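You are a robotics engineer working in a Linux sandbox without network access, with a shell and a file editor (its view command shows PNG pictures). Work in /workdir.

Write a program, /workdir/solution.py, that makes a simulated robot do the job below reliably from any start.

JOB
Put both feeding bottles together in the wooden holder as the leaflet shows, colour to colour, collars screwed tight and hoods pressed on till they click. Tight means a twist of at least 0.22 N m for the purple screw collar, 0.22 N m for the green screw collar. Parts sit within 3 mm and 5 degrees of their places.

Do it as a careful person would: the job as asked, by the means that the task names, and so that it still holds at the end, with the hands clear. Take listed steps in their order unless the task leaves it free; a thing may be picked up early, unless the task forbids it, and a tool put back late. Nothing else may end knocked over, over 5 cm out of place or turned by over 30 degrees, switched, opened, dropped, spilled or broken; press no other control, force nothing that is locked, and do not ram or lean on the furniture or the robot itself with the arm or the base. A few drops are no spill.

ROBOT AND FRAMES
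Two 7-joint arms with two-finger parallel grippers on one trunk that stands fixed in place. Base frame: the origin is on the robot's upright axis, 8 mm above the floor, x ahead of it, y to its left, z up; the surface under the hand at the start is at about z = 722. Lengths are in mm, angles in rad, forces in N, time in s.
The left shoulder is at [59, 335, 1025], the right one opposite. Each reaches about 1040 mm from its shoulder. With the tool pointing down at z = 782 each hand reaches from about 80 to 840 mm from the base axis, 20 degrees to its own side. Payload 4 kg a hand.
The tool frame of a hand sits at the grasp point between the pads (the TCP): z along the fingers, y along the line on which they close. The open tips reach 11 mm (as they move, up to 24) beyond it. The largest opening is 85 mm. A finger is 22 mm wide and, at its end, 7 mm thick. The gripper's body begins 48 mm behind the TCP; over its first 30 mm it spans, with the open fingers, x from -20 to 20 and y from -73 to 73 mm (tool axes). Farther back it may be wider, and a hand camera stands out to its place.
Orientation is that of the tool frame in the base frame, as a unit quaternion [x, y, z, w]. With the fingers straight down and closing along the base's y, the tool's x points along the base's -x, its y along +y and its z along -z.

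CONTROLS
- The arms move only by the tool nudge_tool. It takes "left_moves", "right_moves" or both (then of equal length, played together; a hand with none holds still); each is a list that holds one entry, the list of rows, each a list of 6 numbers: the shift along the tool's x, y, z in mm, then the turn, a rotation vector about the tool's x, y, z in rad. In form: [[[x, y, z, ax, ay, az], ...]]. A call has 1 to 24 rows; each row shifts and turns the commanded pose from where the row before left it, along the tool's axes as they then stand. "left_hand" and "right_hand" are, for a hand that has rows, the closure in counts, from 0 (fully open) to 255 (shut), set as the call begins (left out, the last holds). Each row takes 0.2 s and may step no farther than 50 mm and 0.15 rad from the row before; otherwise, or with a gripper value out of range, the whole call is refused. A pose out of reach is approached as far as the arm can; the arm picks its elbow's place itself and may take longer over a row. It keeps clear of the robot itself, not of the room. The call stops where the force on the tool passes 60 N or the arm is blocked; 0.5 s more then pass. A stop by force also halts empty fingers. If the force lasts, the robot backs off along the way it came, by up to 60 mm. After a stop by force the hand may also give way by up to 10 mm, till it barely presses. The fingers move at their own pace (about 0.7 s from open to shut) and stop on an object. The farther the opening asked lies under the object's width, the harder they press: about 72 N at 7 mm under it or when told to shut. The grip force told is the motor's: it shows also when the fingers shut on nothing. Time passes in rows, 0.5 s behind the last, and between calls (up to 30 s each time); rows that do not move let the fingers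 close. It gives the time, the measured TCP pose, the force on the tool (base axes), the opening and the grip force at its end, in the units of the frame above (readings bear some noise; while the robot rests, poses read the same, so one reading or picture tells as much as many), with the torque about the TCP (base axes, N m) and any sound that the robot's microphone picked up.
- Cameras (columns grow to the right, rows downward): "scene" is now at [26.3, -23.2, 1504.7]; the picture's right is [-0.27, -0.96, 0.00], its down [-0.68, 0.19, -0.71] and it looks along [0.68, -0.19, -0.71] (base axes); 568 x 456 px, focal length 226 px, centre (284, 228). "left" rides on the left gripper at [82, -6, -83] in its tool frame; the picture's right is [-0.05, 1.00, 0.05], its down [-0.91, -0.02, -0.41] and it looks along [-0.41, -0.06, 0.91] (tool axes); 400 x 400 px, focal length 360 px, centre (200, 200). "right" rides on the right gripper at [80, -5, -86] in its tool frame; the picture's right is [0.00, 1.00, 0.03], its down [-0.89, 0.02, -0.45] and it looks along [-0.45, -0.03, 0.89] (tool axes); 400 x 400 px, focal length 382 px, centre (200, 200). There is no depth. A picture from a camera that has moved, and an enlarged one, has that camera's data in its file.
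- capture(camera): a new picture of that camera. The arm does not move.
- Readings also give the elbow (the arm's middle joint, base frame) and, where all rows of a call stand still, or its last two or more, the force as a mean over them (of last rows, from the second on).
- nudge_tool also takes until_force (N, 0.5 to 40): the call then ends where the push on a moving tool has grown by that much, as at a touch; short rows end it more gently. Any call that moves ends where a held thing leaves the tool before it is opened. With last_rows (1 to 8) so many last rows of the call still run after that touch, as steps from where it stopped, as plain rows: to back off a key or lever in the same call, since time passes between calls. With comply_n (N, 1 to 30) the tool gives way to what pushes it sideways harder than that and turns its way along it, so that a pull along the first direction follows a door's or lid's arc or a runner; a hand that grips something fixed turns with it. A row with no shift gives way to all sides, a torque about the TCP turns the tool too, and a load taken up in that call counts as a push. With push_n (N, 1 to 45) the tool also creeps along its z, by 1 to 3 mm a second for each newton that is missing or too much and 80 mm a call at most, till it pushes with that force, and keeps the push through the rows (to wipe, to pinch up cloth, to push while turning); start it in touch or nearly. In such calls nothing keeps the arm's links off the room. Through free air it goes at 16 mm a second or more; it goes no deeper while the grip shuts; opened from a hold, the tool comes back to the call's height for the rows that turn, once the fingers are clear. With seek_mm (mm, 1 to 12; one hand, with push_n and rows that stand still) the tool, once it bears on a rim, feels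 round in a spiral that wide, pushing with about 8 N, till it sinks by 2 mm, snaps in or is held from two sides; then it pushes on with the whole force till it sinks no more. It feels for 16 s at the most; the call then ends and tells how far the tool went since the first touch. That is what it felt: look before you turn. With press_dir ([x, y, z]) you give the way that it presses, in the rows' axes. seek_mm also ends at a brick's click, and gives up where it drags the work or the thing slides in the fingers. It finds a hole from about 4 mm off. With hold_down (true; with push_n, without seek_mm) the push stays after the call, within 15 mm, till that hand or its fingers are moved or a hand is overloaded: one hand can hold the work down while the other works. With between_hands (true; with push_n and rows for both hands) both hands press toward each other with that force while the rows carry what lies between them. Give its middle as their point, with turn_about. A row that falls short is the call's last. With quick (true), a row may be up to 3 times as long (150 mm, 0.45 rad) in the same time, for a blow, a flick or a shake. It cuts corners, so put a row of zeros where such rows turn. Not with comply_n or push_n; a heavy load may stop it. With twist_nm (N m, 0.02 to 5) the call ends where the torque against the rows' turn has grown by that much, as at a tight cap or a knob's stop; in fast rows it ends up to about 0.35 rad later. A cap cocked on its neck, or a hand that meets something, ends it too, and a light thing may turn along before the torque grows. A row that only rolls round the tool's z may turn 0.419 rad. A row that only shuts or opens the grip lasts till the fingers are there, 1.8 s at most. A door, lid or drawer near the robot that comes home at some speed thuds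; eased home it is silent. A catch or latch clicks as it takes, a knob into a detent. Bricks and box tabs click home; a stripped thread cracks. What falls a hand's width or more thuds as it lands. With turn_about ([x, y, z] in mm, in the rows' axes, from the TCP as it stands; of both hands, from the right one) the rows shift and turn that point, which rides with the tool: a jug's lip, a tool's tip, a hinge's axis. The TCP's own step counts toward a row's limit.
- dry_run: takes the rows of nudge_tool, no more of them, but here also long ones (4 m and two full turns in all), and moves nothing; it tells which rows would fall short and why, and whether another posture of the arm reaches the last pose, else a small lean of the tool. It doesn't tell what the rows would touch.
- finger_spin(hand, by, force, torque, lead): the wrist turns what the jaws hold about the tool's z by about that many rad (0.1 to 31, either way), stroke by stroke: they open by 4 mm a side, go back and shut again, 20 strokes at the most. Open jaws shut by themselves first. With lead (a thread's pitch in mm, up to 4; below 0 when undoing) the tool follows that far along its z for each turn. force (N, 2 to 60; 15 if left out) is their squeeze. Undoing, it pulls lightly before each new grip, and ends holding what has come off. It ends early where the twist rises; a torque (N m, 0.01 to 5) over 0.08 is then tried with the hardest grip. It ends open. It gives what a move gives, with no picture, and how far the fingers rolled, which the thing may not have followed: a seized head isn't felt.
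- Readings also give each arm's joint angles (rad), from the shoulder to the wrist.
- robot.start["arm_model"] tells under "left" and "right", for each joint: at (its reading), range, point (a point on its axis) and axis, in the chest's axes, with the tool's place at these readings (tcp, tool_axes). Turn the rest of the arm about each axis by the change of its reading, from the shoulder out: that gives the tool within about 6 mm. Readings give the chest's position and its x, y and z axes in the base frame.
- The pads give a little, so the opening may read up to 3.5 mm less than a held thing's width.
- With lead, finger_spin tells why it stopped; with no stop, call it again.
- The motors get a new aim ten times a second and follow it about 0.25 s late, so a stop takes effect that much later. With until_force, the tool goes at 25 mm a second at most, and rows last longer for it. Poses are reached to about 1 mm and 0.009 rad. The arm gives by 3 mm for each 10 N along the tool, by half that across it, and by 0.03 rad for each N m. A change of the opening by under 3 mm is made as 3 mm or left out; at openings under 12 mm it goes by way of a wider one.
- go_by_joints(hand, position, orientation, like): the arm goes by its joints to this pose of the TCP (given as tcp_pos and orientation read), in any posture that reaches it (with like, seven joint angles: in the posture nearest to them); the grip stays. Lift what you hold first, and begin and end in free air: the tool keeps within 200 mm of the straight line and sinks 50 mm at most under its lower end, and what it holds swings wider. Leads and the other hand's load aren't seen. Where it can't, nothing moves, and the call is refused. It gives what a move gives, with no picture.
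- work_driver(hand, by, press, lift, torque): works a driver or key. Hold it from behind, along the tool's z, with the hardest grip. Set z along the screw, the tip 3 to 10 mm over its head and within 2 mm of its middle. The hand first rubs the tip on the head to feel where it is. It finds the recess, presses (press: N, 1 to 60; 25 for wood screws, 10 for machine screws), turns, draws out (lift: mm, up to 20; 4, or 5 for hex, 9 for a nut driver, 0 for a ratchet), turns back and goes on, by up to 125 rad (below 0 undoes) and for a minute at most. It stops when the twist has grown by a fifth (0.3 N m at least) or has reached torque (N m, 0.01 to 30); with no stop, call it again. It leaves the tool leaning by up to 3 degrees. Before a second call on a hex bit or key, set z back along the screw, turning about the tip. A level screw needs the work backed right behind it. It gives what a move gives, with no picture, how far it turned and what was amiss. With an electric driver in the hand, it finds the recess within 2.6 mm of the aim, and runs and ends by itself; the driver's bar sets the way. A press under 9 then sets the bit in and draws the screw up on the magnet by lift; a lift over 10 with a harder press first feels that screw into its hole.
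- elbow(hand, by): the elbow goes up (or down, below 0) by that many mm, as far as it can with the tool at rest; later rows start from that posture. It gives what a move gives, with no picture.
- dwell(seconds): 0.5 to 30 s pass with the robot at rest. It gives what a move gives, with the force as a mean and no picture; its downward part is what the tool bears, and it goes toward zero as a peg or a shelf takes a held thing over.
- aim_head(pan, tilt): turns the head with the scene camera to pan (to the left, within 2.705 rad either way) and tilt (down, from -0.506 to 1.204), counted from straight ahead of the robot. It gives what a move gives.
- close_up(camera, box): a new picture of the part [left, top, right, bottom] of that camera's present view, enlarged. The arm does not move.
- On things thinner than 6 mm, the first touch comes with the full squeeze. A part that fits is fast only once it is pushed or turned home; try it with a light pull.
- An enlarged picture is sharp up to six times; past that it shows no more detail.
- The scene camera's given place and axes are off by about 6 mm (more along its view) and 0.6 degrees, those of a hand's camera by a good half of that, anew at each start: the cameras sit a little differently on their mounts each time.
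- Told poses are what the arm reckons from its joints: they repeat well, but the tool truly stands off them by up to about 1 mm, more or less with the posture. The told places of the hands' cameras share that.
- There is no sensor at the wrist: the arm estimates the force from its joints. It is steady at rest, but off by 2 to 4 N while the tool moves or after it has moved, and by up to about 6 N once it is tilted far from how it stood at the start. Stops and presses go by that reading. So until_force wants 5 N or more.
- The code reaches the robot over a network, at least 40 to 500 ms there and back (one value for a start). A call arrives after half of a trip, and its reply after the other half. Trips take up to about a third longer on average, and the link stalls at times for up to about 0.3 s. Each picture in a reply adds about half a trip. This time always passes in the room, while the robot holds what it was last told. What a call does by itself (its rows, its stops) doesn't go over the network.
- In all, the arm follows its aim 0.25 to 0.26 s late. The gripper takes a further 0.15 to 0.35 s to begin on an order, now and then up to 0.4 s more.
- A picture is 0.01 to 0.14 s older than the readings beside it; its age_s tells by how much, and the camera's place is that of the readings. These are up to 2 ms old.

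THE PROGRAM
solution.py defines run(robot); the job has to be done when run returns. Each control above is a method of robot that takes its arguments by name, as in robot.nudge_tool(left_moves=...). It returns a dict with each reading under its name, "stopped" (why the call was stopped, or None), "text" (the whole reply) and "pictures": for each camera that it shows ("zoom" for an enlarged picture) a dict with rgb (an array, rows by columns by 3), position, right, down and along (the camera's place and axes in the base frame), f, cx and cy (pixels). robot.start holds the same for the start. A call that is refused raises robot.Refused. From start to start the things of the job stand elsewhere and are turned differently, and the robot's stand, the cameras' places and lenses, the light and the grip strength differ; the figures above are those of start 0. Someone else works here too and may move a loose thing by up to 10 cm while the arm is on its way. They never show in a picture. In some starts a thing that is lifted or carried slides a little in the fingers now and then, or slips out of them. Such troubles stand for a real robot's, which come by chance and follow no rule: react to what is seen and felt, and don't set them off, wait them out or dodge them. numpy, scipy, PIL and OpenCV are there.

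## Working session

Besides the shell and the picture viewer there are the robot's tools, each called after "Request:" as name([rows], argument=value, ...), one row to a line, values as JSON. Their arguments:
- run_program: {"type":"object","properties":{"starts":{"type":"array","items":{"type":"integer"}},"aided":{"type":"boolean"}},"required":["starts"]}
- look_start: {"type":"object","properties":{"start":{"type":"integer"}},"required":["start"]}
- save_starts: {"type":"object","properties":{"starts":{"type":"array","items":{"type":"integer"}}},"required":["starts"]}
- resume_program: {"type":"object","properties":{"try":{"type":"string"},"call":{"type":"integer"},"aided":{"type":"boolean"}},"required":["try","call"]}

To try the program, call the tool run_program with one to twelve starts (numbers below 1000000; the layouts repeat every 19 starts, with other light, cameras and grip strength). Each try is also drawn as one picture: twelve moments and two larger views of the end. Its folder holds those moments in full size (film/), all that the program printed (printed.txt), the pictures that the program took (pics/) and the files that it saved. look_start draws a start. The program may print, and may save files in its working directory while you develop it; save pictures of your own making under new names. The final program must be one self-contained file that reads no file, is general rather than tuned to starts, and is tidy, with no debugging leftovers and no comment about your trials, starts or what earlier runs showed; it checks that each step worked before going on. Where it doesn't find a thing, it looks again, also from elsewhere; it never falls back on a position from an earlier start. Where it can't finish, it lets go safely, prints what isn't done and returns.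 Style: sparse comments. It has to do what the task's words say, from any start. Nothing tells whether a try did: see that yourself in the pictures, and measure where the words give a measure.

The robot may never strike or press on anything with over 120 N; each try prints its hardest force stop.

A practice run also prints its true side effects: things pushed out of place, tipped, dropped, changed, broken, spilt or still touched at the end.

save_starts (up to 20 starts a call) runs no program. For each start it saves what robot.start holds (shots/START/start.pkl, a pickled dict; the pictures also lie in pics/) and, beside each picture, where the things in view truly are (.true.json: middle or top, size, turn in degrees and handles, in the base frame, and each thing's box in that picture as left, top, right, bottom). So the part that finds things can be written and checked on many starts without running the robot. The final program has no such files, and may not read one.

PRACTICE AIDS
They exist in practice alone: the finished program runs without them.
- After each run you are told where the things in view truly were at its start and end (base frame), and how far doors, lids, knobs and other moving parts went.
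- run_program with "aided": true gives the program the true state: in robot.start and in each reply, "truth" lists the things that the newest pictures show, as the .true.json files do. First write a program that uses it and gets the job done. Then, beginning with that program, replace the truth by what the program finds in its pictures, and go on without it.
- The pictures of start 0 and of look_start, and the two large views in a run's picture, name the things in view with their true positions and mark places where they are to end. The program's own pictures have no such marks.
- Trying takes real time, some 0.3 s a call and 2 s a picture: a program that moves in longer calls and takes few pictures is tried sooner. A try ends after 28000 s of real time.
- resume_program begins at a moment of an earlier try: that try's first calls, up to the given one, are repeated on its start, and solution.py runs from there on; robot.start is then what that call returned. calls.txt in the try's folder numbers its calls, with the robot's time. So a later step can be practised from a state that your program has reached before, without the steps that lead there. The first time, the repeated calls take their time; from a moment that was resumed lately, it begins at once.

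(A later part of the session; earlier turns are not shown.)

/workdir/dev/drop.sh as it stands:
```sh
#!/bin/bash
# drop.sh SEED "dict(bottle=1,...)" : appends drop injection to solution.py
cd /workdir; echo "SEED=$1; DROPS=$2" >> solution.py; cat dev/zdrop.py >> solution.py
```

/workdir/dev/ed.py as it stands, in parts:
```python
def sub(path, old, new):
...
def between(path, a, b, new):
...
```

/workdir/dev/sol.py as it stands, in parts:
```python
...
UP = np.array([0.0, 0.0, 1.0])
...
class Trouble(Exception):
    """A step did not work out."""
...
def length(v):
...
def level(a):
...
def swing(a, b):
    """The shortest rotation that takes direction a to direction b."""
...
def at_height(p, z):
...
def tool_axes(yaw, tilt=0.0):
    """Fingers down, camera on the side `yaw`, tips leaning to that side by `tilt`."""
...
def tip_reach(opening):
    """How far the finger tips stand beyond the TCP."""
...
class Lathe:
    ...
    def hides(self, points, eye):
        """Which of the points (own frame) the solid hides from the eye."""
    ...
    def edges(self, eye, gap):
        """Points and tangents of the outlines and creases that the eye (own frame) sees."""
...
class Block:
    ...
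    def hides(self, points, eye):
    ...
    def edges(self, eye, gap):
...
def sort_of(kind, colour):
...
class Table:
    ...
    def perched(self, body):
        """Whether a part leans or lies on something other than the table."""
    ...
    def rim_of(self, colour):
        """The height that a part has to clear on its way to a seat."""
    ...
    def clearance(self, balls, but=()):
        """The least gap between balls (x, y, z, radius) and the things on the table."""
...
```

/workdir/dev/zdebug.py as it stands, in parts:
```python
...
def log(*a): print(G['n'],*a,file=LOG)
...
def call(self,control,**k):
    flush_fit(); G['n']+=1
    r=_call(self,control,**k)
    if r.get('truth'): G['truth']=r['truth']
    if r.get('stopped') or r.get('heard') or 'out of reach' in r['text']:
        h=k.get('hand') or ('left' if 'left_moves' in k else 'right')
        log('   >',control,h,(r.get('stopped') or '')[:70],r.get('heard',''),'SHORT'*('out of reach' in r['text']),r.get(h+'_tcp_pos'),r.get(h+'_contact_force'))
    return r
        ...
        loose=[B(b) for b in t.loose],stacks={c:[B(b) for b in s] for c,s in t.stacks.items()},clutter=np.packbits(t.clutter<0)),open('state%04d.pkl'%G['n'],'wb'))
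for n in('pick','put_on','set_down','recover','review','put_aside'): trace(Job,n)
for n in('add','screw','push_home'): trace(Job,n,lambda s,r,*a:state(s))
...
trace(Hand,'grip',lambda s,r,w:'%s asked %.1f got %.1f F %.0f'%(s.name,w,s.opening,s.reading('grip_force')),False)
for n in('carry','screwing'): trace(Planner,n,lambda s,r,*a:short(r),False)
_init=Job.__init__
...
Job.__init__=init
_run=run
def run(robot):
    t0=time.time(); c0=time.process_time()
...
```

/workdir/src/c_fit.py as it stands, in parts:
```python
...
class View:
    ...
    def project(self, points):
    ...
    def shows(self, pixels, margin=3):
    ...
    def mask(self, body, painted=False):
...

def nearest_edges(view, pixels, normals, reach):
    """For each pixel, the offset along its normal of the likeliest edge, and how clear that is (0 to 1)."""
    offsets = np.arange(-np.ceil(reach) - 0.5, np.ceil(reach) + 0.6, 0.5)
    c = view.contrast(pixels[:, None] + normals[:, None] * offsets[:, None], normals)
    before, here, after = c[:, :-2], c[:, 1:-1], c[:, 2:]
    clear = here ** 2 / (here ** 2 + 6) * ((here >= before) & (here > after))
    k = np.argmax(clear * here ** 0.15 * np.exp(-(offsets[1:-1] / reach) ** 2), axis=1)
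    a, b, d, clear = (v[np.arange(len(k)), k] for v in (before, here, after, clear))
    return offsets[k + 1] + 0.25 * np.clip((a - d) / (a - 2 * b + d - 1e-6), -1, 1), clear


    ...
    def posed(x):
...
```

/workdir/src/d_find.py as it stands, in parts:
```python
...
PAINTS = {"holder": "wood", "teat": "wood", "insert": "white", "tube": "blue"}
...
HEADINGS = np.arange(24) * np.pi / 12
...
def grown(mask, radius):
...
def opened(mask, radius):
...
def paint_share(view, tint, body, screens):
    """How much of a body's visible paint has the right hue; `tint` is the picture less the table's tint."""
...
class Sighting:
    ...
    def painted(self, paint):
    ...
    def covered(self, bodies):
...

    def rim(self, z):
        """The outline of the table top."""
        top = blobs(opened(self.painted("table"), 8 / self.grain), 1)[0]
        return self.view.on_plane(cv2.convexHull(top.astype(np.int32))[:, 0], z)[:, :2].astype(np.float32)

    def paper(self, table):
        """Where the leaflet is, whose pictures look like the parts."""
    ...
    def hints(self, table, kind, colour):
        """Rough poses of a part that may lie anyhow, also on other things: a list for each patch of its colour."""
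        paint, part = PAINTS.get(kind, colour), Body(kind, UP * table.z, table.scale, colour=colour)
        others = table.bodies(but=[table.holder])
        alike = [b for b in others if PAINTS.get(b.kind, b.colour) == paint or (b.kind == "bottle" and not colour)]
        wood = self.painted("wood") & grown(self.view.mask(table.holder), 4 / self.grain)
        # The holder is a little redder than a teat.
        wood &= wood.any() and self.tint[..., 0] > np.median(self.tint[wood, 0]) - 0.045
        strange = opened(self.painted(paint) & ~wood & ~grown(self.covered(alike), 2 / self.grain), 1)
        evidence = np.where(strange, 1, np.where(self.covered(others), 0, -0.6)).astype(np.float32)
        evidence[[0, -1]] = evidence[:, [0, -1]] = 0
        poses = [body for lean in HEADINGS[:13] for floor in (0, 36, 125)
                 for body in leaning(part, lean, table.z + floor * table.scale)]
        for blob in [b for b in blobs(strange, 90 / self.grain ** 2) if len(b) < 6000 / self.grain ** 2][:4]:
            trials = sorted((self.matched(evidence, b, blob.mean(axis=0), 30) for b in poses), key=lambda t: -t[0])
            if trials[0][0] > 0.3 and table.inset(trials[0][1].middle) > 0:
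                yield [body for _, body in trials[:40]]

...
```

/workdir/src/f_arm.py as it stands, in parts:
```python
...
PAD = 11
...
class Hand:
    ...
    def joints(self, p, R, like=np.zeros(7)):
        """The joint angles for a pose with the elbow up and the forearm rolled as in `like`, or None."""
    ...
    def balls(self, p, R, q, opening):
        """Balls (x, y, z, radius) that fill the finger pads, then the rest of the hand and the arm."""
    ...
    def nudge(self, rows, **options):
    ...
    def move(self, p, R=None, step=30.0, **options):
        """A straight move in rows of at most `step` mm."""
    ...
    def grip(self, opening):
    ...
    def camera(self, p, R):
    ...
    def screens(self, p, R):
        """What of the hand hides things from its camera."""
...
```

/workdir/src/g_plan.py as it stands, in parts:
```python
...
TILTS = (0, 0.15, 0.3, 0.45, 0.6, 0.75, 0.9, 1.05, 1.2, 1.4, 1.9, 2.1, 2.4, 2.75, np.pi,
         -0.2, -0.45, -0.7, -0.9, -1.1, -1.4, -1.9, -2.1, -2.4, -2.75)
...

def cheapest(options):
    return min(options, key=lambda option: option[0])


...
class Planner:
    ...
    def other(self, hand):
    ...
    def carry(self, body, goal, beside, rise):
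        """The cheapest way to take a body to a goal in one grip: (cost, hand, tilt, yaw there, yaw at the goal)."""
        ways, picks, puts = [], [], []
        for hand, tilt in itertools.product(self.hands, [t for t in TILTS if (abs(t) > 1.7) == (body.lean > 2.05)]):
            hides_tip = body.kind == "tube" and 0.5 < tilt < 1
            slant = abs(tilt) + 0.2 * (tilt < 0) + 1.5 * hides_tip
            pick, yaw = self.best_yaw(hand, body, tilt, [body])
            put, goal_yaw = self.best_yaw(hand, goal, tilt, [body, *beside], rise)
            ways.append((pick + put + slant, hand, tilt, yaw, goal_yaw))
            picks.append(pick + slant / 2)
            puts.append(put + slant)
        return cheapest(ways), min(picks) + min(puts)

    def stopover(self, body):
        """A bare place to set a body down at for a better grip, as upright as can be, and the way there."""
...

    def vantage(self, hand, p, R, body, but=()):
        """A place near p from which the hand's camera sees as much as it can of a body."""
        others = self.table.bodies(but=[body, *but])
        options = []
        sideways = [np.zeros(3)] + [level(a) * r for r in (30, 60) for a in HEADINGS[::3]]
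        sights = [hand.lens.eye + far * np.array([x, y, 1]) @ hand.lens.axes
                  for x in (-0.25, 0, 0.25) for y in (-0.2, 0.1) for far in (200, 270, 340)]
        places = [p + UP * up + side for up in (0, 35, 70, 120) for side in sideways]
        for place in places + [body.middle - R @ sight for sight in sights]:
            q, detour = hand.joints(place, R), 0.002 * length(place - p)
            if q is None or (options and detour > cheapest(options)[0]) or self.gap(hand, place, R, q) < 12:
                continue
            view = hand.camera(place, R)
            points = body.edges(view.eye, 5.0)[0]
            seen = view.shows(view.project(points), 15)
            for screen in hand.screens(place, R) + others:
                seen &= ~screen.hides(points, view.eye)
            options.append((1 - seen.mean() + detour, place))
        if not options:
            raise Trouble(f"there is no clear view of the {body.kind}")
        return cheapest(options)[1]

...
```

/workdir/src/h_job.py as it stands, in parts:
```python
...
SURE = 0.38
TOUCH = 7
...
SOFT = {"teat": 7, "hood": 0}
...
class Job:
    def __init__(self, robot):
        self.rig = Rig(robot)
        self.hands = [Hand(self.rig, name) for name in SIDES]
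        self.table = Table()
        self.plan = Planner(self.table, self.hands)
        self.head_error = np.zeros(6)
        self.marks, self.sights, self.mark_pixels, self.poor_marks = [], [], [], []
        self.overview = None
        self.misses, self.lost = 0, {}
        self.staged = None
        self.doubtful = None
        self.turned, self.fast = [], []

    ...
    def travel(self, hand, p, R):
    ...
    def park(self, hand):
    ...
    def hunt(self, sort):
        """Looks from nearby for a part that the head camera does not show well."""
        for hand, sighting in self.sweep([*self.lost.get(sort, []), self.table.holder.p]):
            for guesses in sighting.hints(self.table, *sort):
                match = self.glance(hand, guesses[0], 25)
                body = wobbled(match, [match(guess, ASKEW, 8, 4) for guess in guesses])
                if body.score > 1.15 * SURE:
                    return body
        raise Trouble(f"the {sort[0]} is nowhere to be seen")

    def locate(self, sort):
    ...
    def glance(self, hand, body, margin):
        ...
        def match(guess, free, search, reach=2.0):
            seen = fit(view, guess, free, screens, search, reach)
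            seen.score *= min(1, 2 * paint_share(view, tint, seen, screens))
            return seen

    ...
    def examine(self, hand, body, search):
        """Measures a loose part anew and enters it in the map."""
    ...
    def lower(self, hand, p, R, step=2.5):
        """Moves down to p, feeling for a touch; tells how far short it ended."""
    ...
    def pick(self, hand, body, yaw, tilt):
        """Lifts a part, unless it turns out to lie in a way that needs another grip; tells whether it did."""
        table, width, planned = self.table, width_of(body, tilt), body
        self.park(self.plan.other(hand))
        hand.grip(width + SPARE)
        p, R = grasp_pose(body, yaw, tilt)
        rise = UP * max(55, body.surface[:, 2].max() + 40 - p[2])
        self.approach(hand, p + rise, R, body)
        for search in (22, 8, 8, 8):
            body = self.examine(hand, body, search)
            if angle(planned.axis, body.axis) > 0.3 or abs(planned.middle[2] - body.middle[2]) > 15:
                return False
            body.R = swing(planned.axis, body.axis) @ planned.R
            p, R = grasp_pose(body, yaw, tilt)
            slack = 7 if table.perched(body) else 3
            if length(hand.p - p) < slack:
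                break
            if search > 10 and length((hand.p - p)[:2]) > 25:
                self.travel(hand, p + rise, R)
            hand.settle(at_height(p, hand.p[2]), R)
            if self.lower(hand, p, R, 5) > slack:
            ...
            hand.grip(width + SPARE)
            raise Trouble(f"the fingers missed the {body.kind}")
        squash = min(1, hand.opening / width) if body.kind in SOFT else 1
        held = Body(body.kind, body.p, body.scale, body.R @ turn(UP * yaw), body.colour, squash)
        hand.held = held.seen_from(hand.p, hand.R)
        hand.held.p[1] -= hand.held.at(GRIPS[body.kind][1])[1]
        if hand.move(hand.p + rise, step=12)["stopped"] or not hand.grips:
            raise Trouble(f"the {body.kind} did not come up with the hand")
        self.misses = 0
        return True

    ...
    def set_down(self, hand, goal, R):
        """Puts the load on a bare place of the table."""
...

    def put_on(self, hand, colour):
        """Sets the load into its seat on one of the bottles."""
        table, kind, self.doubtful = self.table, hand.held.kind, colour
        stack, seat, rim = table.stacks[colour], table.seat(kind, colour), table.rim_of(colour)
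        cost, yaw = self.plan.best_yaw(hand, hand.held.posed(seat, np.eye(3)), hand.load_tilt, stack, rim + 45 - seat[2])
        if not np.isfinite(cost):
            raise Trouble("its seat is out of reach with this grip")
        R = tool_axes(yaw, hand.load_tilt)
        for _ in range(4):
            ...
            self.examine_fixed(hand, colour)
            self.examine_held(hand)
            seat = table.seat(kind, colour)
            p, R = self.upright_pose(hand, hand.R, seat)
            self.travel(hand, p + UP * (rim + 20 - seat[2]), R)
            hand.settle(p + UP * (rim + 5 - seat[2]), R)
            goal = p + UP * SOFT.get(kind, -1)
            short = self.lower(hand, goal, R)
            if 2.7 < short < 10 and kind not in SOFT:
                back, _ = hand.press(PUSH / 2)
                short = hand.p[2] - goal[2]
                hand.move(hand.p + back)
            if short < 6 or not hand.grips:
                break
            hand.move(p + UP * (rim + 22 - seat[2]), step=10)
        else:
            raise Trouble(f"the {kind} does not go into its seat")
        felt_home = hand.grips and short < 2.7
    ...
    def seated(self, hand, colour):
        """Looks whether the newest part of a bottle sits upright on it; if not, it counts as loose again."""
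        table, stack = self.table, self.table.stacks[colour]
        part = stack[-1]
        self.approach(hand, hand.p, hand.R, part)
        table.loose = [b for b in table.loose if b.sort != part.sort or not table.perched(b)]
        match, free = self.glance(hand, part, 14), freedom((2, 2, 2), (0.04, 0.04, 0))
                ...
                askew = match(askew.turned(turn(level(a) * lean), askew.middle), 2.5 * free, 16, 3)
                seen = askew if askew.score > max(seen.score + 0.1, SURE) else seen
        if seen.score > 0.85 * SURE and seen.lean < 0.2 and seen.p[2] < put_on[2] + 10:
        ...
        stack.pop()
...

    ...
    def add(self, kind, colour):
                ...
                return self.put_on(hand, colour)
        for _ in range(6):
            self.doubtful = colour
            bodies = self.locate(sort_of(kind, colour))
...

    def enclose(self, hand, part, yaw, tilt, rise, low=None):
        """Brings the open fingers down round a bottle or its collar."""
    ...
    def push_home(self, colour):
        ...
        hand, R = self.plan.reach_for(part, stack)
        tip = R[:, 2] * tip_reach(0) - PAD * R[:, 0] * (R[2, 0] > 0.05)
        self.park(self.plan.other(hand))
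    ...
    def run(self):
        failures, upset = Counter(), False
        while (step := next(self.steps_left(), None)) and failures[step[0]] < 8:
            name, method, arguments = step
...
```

```bash
cd /workdir/dev; python3 - <<'E'
from ed import *
J='h_job.py'; A='f_arm.py'; P='g_plan.py'
sub('c_fit.py','''def nearest_edges(''','''def share_shown(view, body, screens):
    points = body.edges(view.eye, 5.0)[0]
    seen = view.shows(view.project(points), 10)
    for screen in screens:
        seen &= ~screen.hides(points, view.eye)
    return seen.sum() / max(len(seen), 1)


def nearest_edges(''')
between(P,'            view = hand.camera(place, R)','        if not options:\n            raise Trouble(f"there is no clear view','''            shown = share_shown(hand.camera(place, R), body, hand.screens(place, R) + others)
            options.append((1 - shown + detour, place))
''')
sub(P,'def vantage(self, hand, p, R, body, but=()):','def vantage(self, hand, p, R, body):')
sub(P,'others = self.table.bodies(but=[body, *but])','others = self.table.bodies(but=[body])')
sub(J,'''            seen.score *= min(1, 2 * paint_share(view, tint, seen, screens))
''','''            seen.score *= min(1, 2 * paint_share(view, tint, seen, screens), 3 * share_shown(view, seen, screens))
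''')
sub(J,'''            body = self.examine(hand, body, search)
''','''            if search > 10 or share_shown(hand.camera(hand.p, hand.R), body, self.screens(hand, body)) > 0.3:
                body = self.examine(hand, body, search)
''')
sub(J,'askew.score > max(seen.score + 0.1, SURE)','askew.score > max(seen.score, SURE) + 0.08')
sub(J,'''                if body.score > 1.15 * SURE:
''','''                if body.score > SURE + 0.08 and sighting.paint_area(body) > 60:
''')
sub('d_find.py','''    def rim(self, z):''','''    def paint_area(self, body):
        return self.painted(PAINTS.get(body.kind, body.colour))[self.view.mask(body, True)].sum() * self.grain ** 2

    def rim(self, z):''')
sub('d_find.py','''        strange = opened(self.painted(paint) & ~wood & ~grown(self.covered(alike), 2 / self.grain), 1)
''','''        known = wood | self.paper(table) | grown(self.covered(alike), 2 / self.grain)
        strange = opened(self.painted(paint) & ~known, 1)
''')
sub(P,'[t for t in TILTS if (abs(t) > 1.7) == (body.lean > 2.05)]','[t for t in TILTS if abs(t) > 1.7 or body.lean < 2.05]')
sub(P,'''    def vantage(self''','''    def dragging(self, body):
        """How shut finger tips can draw a body to a freer place: (hand, tool's place, tool's axes, shift)."""
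        table, options = self.table, [(np.inf,)]
        for hand, a, tilt, yaw in itertools.product(self.hands, HEADINGS[::2], (0, 0.3, 0.6, 0.9), HEADINGS[::3]):
            R, way = tool_axes(yaw, tilt), level(a)
            p = body.middle + 5 * way + 4 * UP - lowest_tip(R)
            poses = [(place, R, hand.joints(place, R)) for place in (p, p + 50 * way, p + 60 * UP)]
            if all(q is not None for _, _, q in poses):
                gap = min(table.clearance(hand.balls(*pose, 0), [body]) for pose in poses)
                places = [body.middle + far * way for far in (15, 50)]
                room = sum(min(45, table.clearance(np.array([[*place, 0]]), [body])) for place in places)
                cost = 4 * max(0, 6 - gap) - room + 0.2 * length(places[1][:2] - [560, 0]) + 8 * tilt
                options += [(cost, hand, p, R, 50 * way)] * bool(gap > -8)
        if not np.isfinite(cheapest(options)[0]):
            raise Trouble(f"the {body.kind} is out of reach")
        return cheapest(options)[1:]

    def vantage(self''')
sub(P,'''def cheapest(options):''','''def lowest_tip(R):
    """From the TCP to where the shut finger tips touch something level."""
    return R[:, 2] * tip_reach(0) - PAD * R[:, 0] * (R[2, 0] > 0.05)


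def cheapest(options):''')
sub(J,'tip = R[:, 2] * tip_reach(0) - PAD * R[:, 0] * (R[2, 0] > 0.05)','tip = lowest_tip(R)')
sub(J,'''    def put_on(self''','''    def drag(self, body):
        """Draws a part that the fingers cannot get round to a freer place."""
        hand, p, R, shift = self.plan.dragging(body)
        self.park(self.plan.other(hand))
        self.travel(hand, p + UP * 60, R)
        hand.grip(0)
        self.table.loose.remove(body)
        self.fumbles, self.lost[body.sort] = 0, [body.middle + shift]
        hand.move(p - UP * 4, step=2.5, until_force=5)
        hand.move(hand.p + shift - UP * 3, step=5, until_force=2 * TOUCH)
        hand.move(hand.p + UP * 40, step=15)
        hand.grip(40)

    def put_on(self''')
sub(J,'''            if 2.7 < short < 10 and kind not in SOFT:
''','''            if short > 6 and kind not in SOFT and hand.grips:
                hand.nudge([np.zeros(6)] * 5, push_n=10, seek_mm=4, press_dir=(-UP @ hand.R).tolist())
                short = self.lower(hand, at_height(hand.p, goal[2]), R)
            if 2.7 < short < 10 and kind not in SOFT and hand.grips:
''')
between(J,'        for _ in range(6):\n            self.doubtful','    def enclose(self','''        for _ in range(8):
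            self.doubtful = colour
            bodies = self.locate(sort_of(kind, colour))
            seat, stack = table.seat(kind, colour), table.stacks[colour]
            side = np.sign(seat[1] - table.holder.p[1])
            body = max(bodies, key=lambda b: side * b.p[1] + 2000 * (b is self.staged or table.perched(b)))
            self.doubtful = colour if table.perched(body) else None
            rise = table.rim_of(colour) + 45 - seat[2]
            (cost, hand, tilt, yaw, _), apart = self.plan.carry(body, body.posed(seat, np.eye(3)), stack, rise)
            goal = None
            if cost >= (12 if kind == "tube" or body is self.staged else apart + 0.6):
                detour = self.plan.stopover(body)
                if detour[0] < cost + 2 and (cost == np.inf or body is not self.staged):
                    cost, hand, tilt, yaw, goal_yaw, goal = detour
            if cost == np.inf or (self.fumbles >= 3 and body.lean > 0.3):
                self.drag(body)
            elif self.pick(hand, body, yaw, tilt):
                if not goal:
                    return self.put_on(hand, colour)
                self.set_down(hand, goal, goal.R @ tool_axes(goal_yaw, tilt))
                self.staged = table.loose[-1]
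        raise Trouble(f"the {kind} cannot be gripped well")

''')
sub(J,'self.misses, self.lost = 0, {}','self.misses, self.fumbles, self.lost = 0, 0, {}')
sub(J,'''        self.misses = 0
        return True''','''        self.misses = self.fumbles = 0
        return True''')
sub(J,'''            body.R = swing(planned.axis''','''            self.fumbles += search > 10
            body.R = swing(planned.axis''')
sub(J,'failures[step[0]] < 8','failures[step[0]] < 10')
D='/workdir/dev/zdebug.py'
sub(D,"'review','put_aside'","'review','put_aside','drag'")
sub(D,"('carry','screwing')","('carry','screwing','dragging')")
sub(D,"    if r.get('stopped') or","    if 'seek_mm' in k: log('   SEEK',[l for l in r['text'].splitlines() if not l.startswith(('left_','right_','chest','clock','head'))])\n    if r.get('stopped') or")
sub(D,"_run=run\n","_print=print\ndef print(*a,**k): _print(*([a[0][:110].replace('While ','').replace('the ','')] if len(a)==1 and not k and isinstance(a[0],str) else a),**k)\n_run=run\n")
E
./build.sh d; ./drop.sh 1 "dict(bottle=.3,insert=.5,tube=.6,teat=.8,collar=.8,hood=.8)"
```

```text
(no output)
```

Request:
run_program(starts=[5,6,7,1], aided=true)

```text
start 5: the program ran to its end; ended at 2545 s after 1458 calls; force stops 0; side effects: fb hood1 on the floor; picture: runs/033_start5/film.png
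truly, at the start (base frame, mm): bottle holder middle [577.0, -165.0, 755.0], turned -96.0 degrees; purple feeding bottle middle [826.0, 186.0, 795.0], turned 74.0 degrees; vent insert middle [541.0, 45.0, 747.0], turned -25.0 degrees; vent tube middle [713.0, 236.0, 791.0], turned 14.0 degrees; latex teat middle [511.0, 92.0, 760.0], turned -84.0 degrees; green feeding bottle middle [436.0, -475.0, 795.0], turned -138.0 degrees; vent insert middle [451.0, -297.0, 747.0], turned 121.0 degrees; vent tube middle [725.0, 191.0, 791.0], turned 168.0 degrees; latex teat middle [608.0, -297.0, 760.0], turned 142.0 degrees; purple screw collar middle [578.0, 255.0, 747.0], turned -128.0 degrees; purple bottle hood middle [724.0, 75.0, 763.0], turned 81.0 degrees; green screw collar middle [448.0, -129.0, 747.0], turned 115.0 degrees; green bottle hood middle [533.0, -429.0, 763.0], turned -18.0 degrees; leaflet middle [829.0, -216.0, 867.0], turned -79.0 degrees; tube stand middle [719.0, 213.0, 755.0], turned -76.0 degrees
truly, at the end (base frame, mm): bottle holder middle [572.0, -163.0, 755.0], turned -116.0 degrees; purple feeding bottle middle [592.0, -120.0, 805.0], turned 18.0 degrees; latex teat middle [591.0, -120.0, 886.0], turned -61.0 degrees; green feeding bottle middle [551.0, -204.0, 805.0], turned -178.0 degrees; latex teat middle [551.0, -204.0, 885.0], turned -14.0 degrees; purple screw collar middle [592.0, -120.0, 860.0], turned -42.0 degrees; green screw collar middle [551.0, -204.0, 860.0], turned -115.0 degrees; green bottle hood middle [533.0, -429.0, 763.0], turned -18.0 degrees
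placing insert of green bottle: injected drop
placing insert of green bottle: insert is not where it was seen
placing teat of purple bottle: injected drop
placing teat of green bottle: injected drop
placing teat of green bottle: fingers missed teat
placing purple collar: injected drop
placing purple collar: collar is not where it was seen
placing purple collar: collar is not where it was seen
placing green collar: injected drop
placing green collar: left hand was stopped on its way
placing green collar: left hand was stopped on its way
placing purple hood: injected drop
placing purple hood: hood is nowhere to be seen
placing purple hood: hood is nowhere to be seen
placing purple hood: hood is nowhere to be seen
placing purple hood: hood is nowhere to be seen
placing purple hood: hood is nowhere to be seen
placing purple hood: hood is nowhere to be seen
placing purple hood: hood is nowhere to be seen
placing purple hood: hood is nowhere to be seen
placing purple hood: hood is nowhere to be seen
Not done: placing purple hood, fastening purple hood, placing green hood, fastening green hood
real 2743 cpu 378

start 6: the program ran to its end; ended at 1645 s after 797 calls; force stops 0; side effects: none; picture: runs/033_start6/film.png
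truly, at the start (base frame, mm): bottle holder middle [605.0, -58.0, 740.0], turned -171.0 degrees; purple feeding bottle middle [504.0, 461.0, 784.0], turned -8.0 degrees; vent insert middle [463.0, 113.0, 732.0], turned 160.0 degrees; vent tube middle [629.0, 451.0, 779.0], turned -43.0 degrees; latex teat middle [616.0, 135.0, 745.0], turned 94.0 degrees; green feeding bottle middle [569.0, -302.0, 784.0], turned 152.0 degrees; vent insert middle [653.0, -181.0, 732.0], turned -28.0 degrees; vent tube middle [628.0, 399.0, 779.0], turned 32.0 degrees; latex teat middle [718.0, -238.0, 745.0], turned 155.0 degrees; purple screw collar middle [491.0, 260.0, 731.0], turned -28.0 degrees; purple bottle hood middle [619.0, 268.0, 749.0], turned -35.0 degrees; green screw collar middle [636.0, -315.0, 731.0], turned -73.0 degrees; green bottle hood middle [686.0, 264.0, 749.0], turned 60.0 degrees; tube stand middle [628.0, 425.0, 740.0], turned -91.0 degrees
truly, at the end (base frame, mm): bottle holder middle [605.0, -58.0, 740.0], turned -171.0 degrees; purple feeding bottle middle [655.0, -51.0, 795.0], turned -54.0 degrees; vent insert middle [656.0, -51.0, 860.0], turned 137.0 degrees; vent tube middle [554.0, -65.0, 829.0], turned -136.0 degrees; latex teat middle [591.0, -143.0, 732.0], turned 170.0 degrees; green feeding bottle middle [554.0, -66.0, 795.0], turned -76.0 degrees; vent insert middle [554.0, -65.0, 860.0], turned -13.0 degrees; vent tube middle [655.0, -51.0, 829.0], turned -3.0 degrees; latex teat middle [656.0, -51.0, 883.0], turned 164.0 degrees; purple screw collar middle [491.0, 260.0, 731.0], turned -28.0 degrees; purple bottle hood middle [619.0, 268.0, 749.0], turned -35.0 degrees; green screw collar middle [636.0, -315.0, 731.0], turned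 -73.0 degrees; green bottle hood middle [686.0, 264.0, 749.0], turned 60.0 degrees; tube stand middle [629.0, 425.0, 740.0], turned -92.0 degrees
placing green bottle: injected drop
placing insert of purple bottle: insert is not where it was seen
placing insert of purple bottle: injected drop
placing tube of purple bottle: injected drop
placing tube of green bottle: go_by_joints was refused: it found no way there; nothing moved
placing teat of purple bottle: injected drop
placing teat of purple bottle: fingers missed teat
placing teat of purple bottle: fingers missed teat
placing teat of purple bottle: fingers missed teat
placing teat of green bottle: fingers missed teat
placing teat of green bottle: fingers missed teat
placing teat of green bottle: teat is not where it was seen
placing teat of green bottle: fingers missed teat
placing teat of green bottle: fingers missed teat
placing teat of green bottle: fingers missed teat
placing teat of green bottle: fingers missed teat
placing teat of green bottle: fingers missed teat
placing teat of green bottle: fingers missed teat
placing teat of green bottle: fingers missed teat
Not done: placing teat of green bottle, fastening teat of green bottle, placing purple col
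real 1459 cpu 179

start 7: the program ran to its end; ended at 1546 s after 733 calls; force stops 0; side effects: none; picture: runs/033_start7/film.png
truly, at the start (base frame, mm): bottle holder middle [710.0, -30.0, 748.0], turned 74.0 degrees; purple feeding bottle middle [620.0, -275.0, 792.0], turned -118.0 degrees; vent insert middle [652.0, -529.0, 739.0], turned 89.0 degrees; vent tube middle [703.0, 216.0, 787.0], turned 163.0 degrees; latex teat middle [538.0, -273.0, 753.0], turned -83.0 degrees; green feeding bottle middle [874.0, 154.0, 792.0], turned -2.0 degrees; vent insert middle [525.0, -404.0, 739.0], turned -24.0 degrees; vent tube middle [699.0, 163.0, 787.0], turned 150.0 degrees; latex teat middle [482.0, -206.0, 753.0], turned -178.0 degrees; purple screw collar middle [790.0, -219.0, 739.0], turned -127.0 degrees; purple bottle hood middle [623.0, 65.0, 757.0], turned -27.0 degrees; green screw collar middle [530.0, 162.0, 739.0], turned 133.0 degrees; green bottle hood middle [486.0, -522.0, 757.0], turned -72.0 degrees
truly, at the end (base frame, mm): bottle holder middle [710.0, -29.0, 748.0], turned 75.0 degrees; purple feeding bottle middle [723.0, 22.0, 803.0], turned -73.0 degrees; vent insert middle [652.0, -529.0, 739.0], turned 89.0 degrees; vent tube middle [703.0, 216.0, 787.0], turned 163.0 degrees; latex teat middle [538.0, -273.0, 753.0], turned -83.0 degrees; green feeding bottle middle [1034.0, 189.0, 756.0], turned 1.0 degrees; vent insert middle [525.0, -404.0, 739.0], turned -24.0 degrees; vent tube middle [699.0, 163.0, 787.0], turned 150.0 degrees; latex teat middle [482.0, -206.0, 753.0], turned -178.0 degrees; purple screw collar middle [790.0, -219.0, 739.0], turned -127.0 degrees; purple bottle hood middle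 [623.0, 65.0, 757.0], turned -27.0 degrees; green screw collar middle [530.0, 162.0, 739.0], turned 133.0 degrees; green bottle hood middle [486.0, -522.0, 757.0], turned -72.0 degrees
placing green bottle: bottle is not where it was seen
placing green bottle: bottle cannot be gripped well
placing green bottle: bottle cannot be gripped well
placing green bottle: bottle cannot be gripped well
placing green bottle: bottle cannot be gripped well
placing green bottle: bottle cannot be gripped well
placing green bottle: bottle is out of reach
placing green bottle: bottle is out of reach
placing green bottle: bottle is out of reach
placing green bottle: bottle is out of reach
Not done: placing green bottle, placing insert of purple bottle, fastening insert of purpl
real 1320 cpu 166

start 1: the program ran to its end; ended at 405 s after 231 calls; force stops 0; side effects: none; picture: runs/033_start1/film.png
truly, at the start (base frame, mm): bottle holder middle [652.0, -223.0, 741.0], turned 103.0 degrees; purple feeding bottle middle [846.0, -485.0, 782.0], turned -159.0 degrees; vent insert middle [539.0, 9.0, 734.0], turned -45.0 degrees; vent tube middle [783.0, 205.0, 777.0], turned -17.0 degrees; latex teat middle [747.0, -266.0, 746.0], turned -39.0 degrees; green feeding bottle middle [636.0, 215.0, 782.0], turned 92.0 degrees; vent insert middle [542.0, -391.0, 734.0], turned 79.0 degrees; vent tube middle [758.0, 165.0, 777.0], turned 129.0 degrees; latex teat middle [498.0, 281.0, 746.0], turned 151.0 degrees; purple screw collar middle [475.0, 73.0, 733.0], turned -77.0 degrees; purple bottle hood middle [656.0, 0.0, 750.0], turned -172.0 degrees; green screw collar middle [462.0, -345.0, 733.0], turned -68.0 degrees; green bottle hood middle [605.0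, 347.0, 750.0], turned 25.0 degrees; tube stand middle [771.0, 185.0, 741.0], turned -122.0 degrees
truly, at the end (base frame, mm): bottle holder middle [652.0, -223.0, 741.0], turned 103.0 degrees; purple feeding bottle middle [642.0, -176.0, 792.0], turned -169.0 degrees; vent insert middle [764.0, -33.0, 738.0], turned -136.0 degrees; vent tube middle [783.0, 205.0, 777.0], turned -17.0 degrees; latex teat middle [747.0, -266.0, 746.0], turned -39.0 degrees; green feeding bottle middle [662.0, -270.0, 792.0], turned 33.0 degrees; vent insert middle [662.0, -270.0, 851.0], turned 79.0 degrees; vent tube middle [758.0, 165.0, 777.0], turned 129.0 degrees; latex teat middle [498.0, 281.0, 746.0], turned 151.0 degrees; purple screw collar middle [475.0, 73.0, 733.0], turned -77.0 degrees; purple bottle hood middle [656.0, 0.0, 750.0], turned -172.0 degrees; green screw collar middle [462.0, -345.0, 733.0], turned -68.0 degrees; green bottle hood middle [605.0, 347.0, 750.0], turned 25.0 degrees
placing insert of purple bottle: injected drop
placing insert of purple bottle: insert is out of reach
placing insert of purple bottle: insert is out of reach
placing insert of purple bottle: insert is out of reach
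placing insert of purple bottle: insert is out of reach
placing insert of purple bottle: insert is out of reach
placing insert of purple bottle: insert is out of reach
placing insert of purple bottle: insert is out of reach
placing insert of purple bottle: insert is out of reach
placing insert of purple bottle: insert is out of reach
Not done: placing insert of purple bottle, fastening insert of purple bottle, placing tube
real 406 cpu 88
```

```bash
cd /workdir; wc -l src/*.py
```

```text
   90 src/a_base.py
  248 src/b_shapes.py
  168 src/c_fit.py
  200 src/d_find.py
  141 src/e_table.py
  200 src/f_arm.py
  209 src/g_plan.py
  671 src/h_job.py
 1927 total
```

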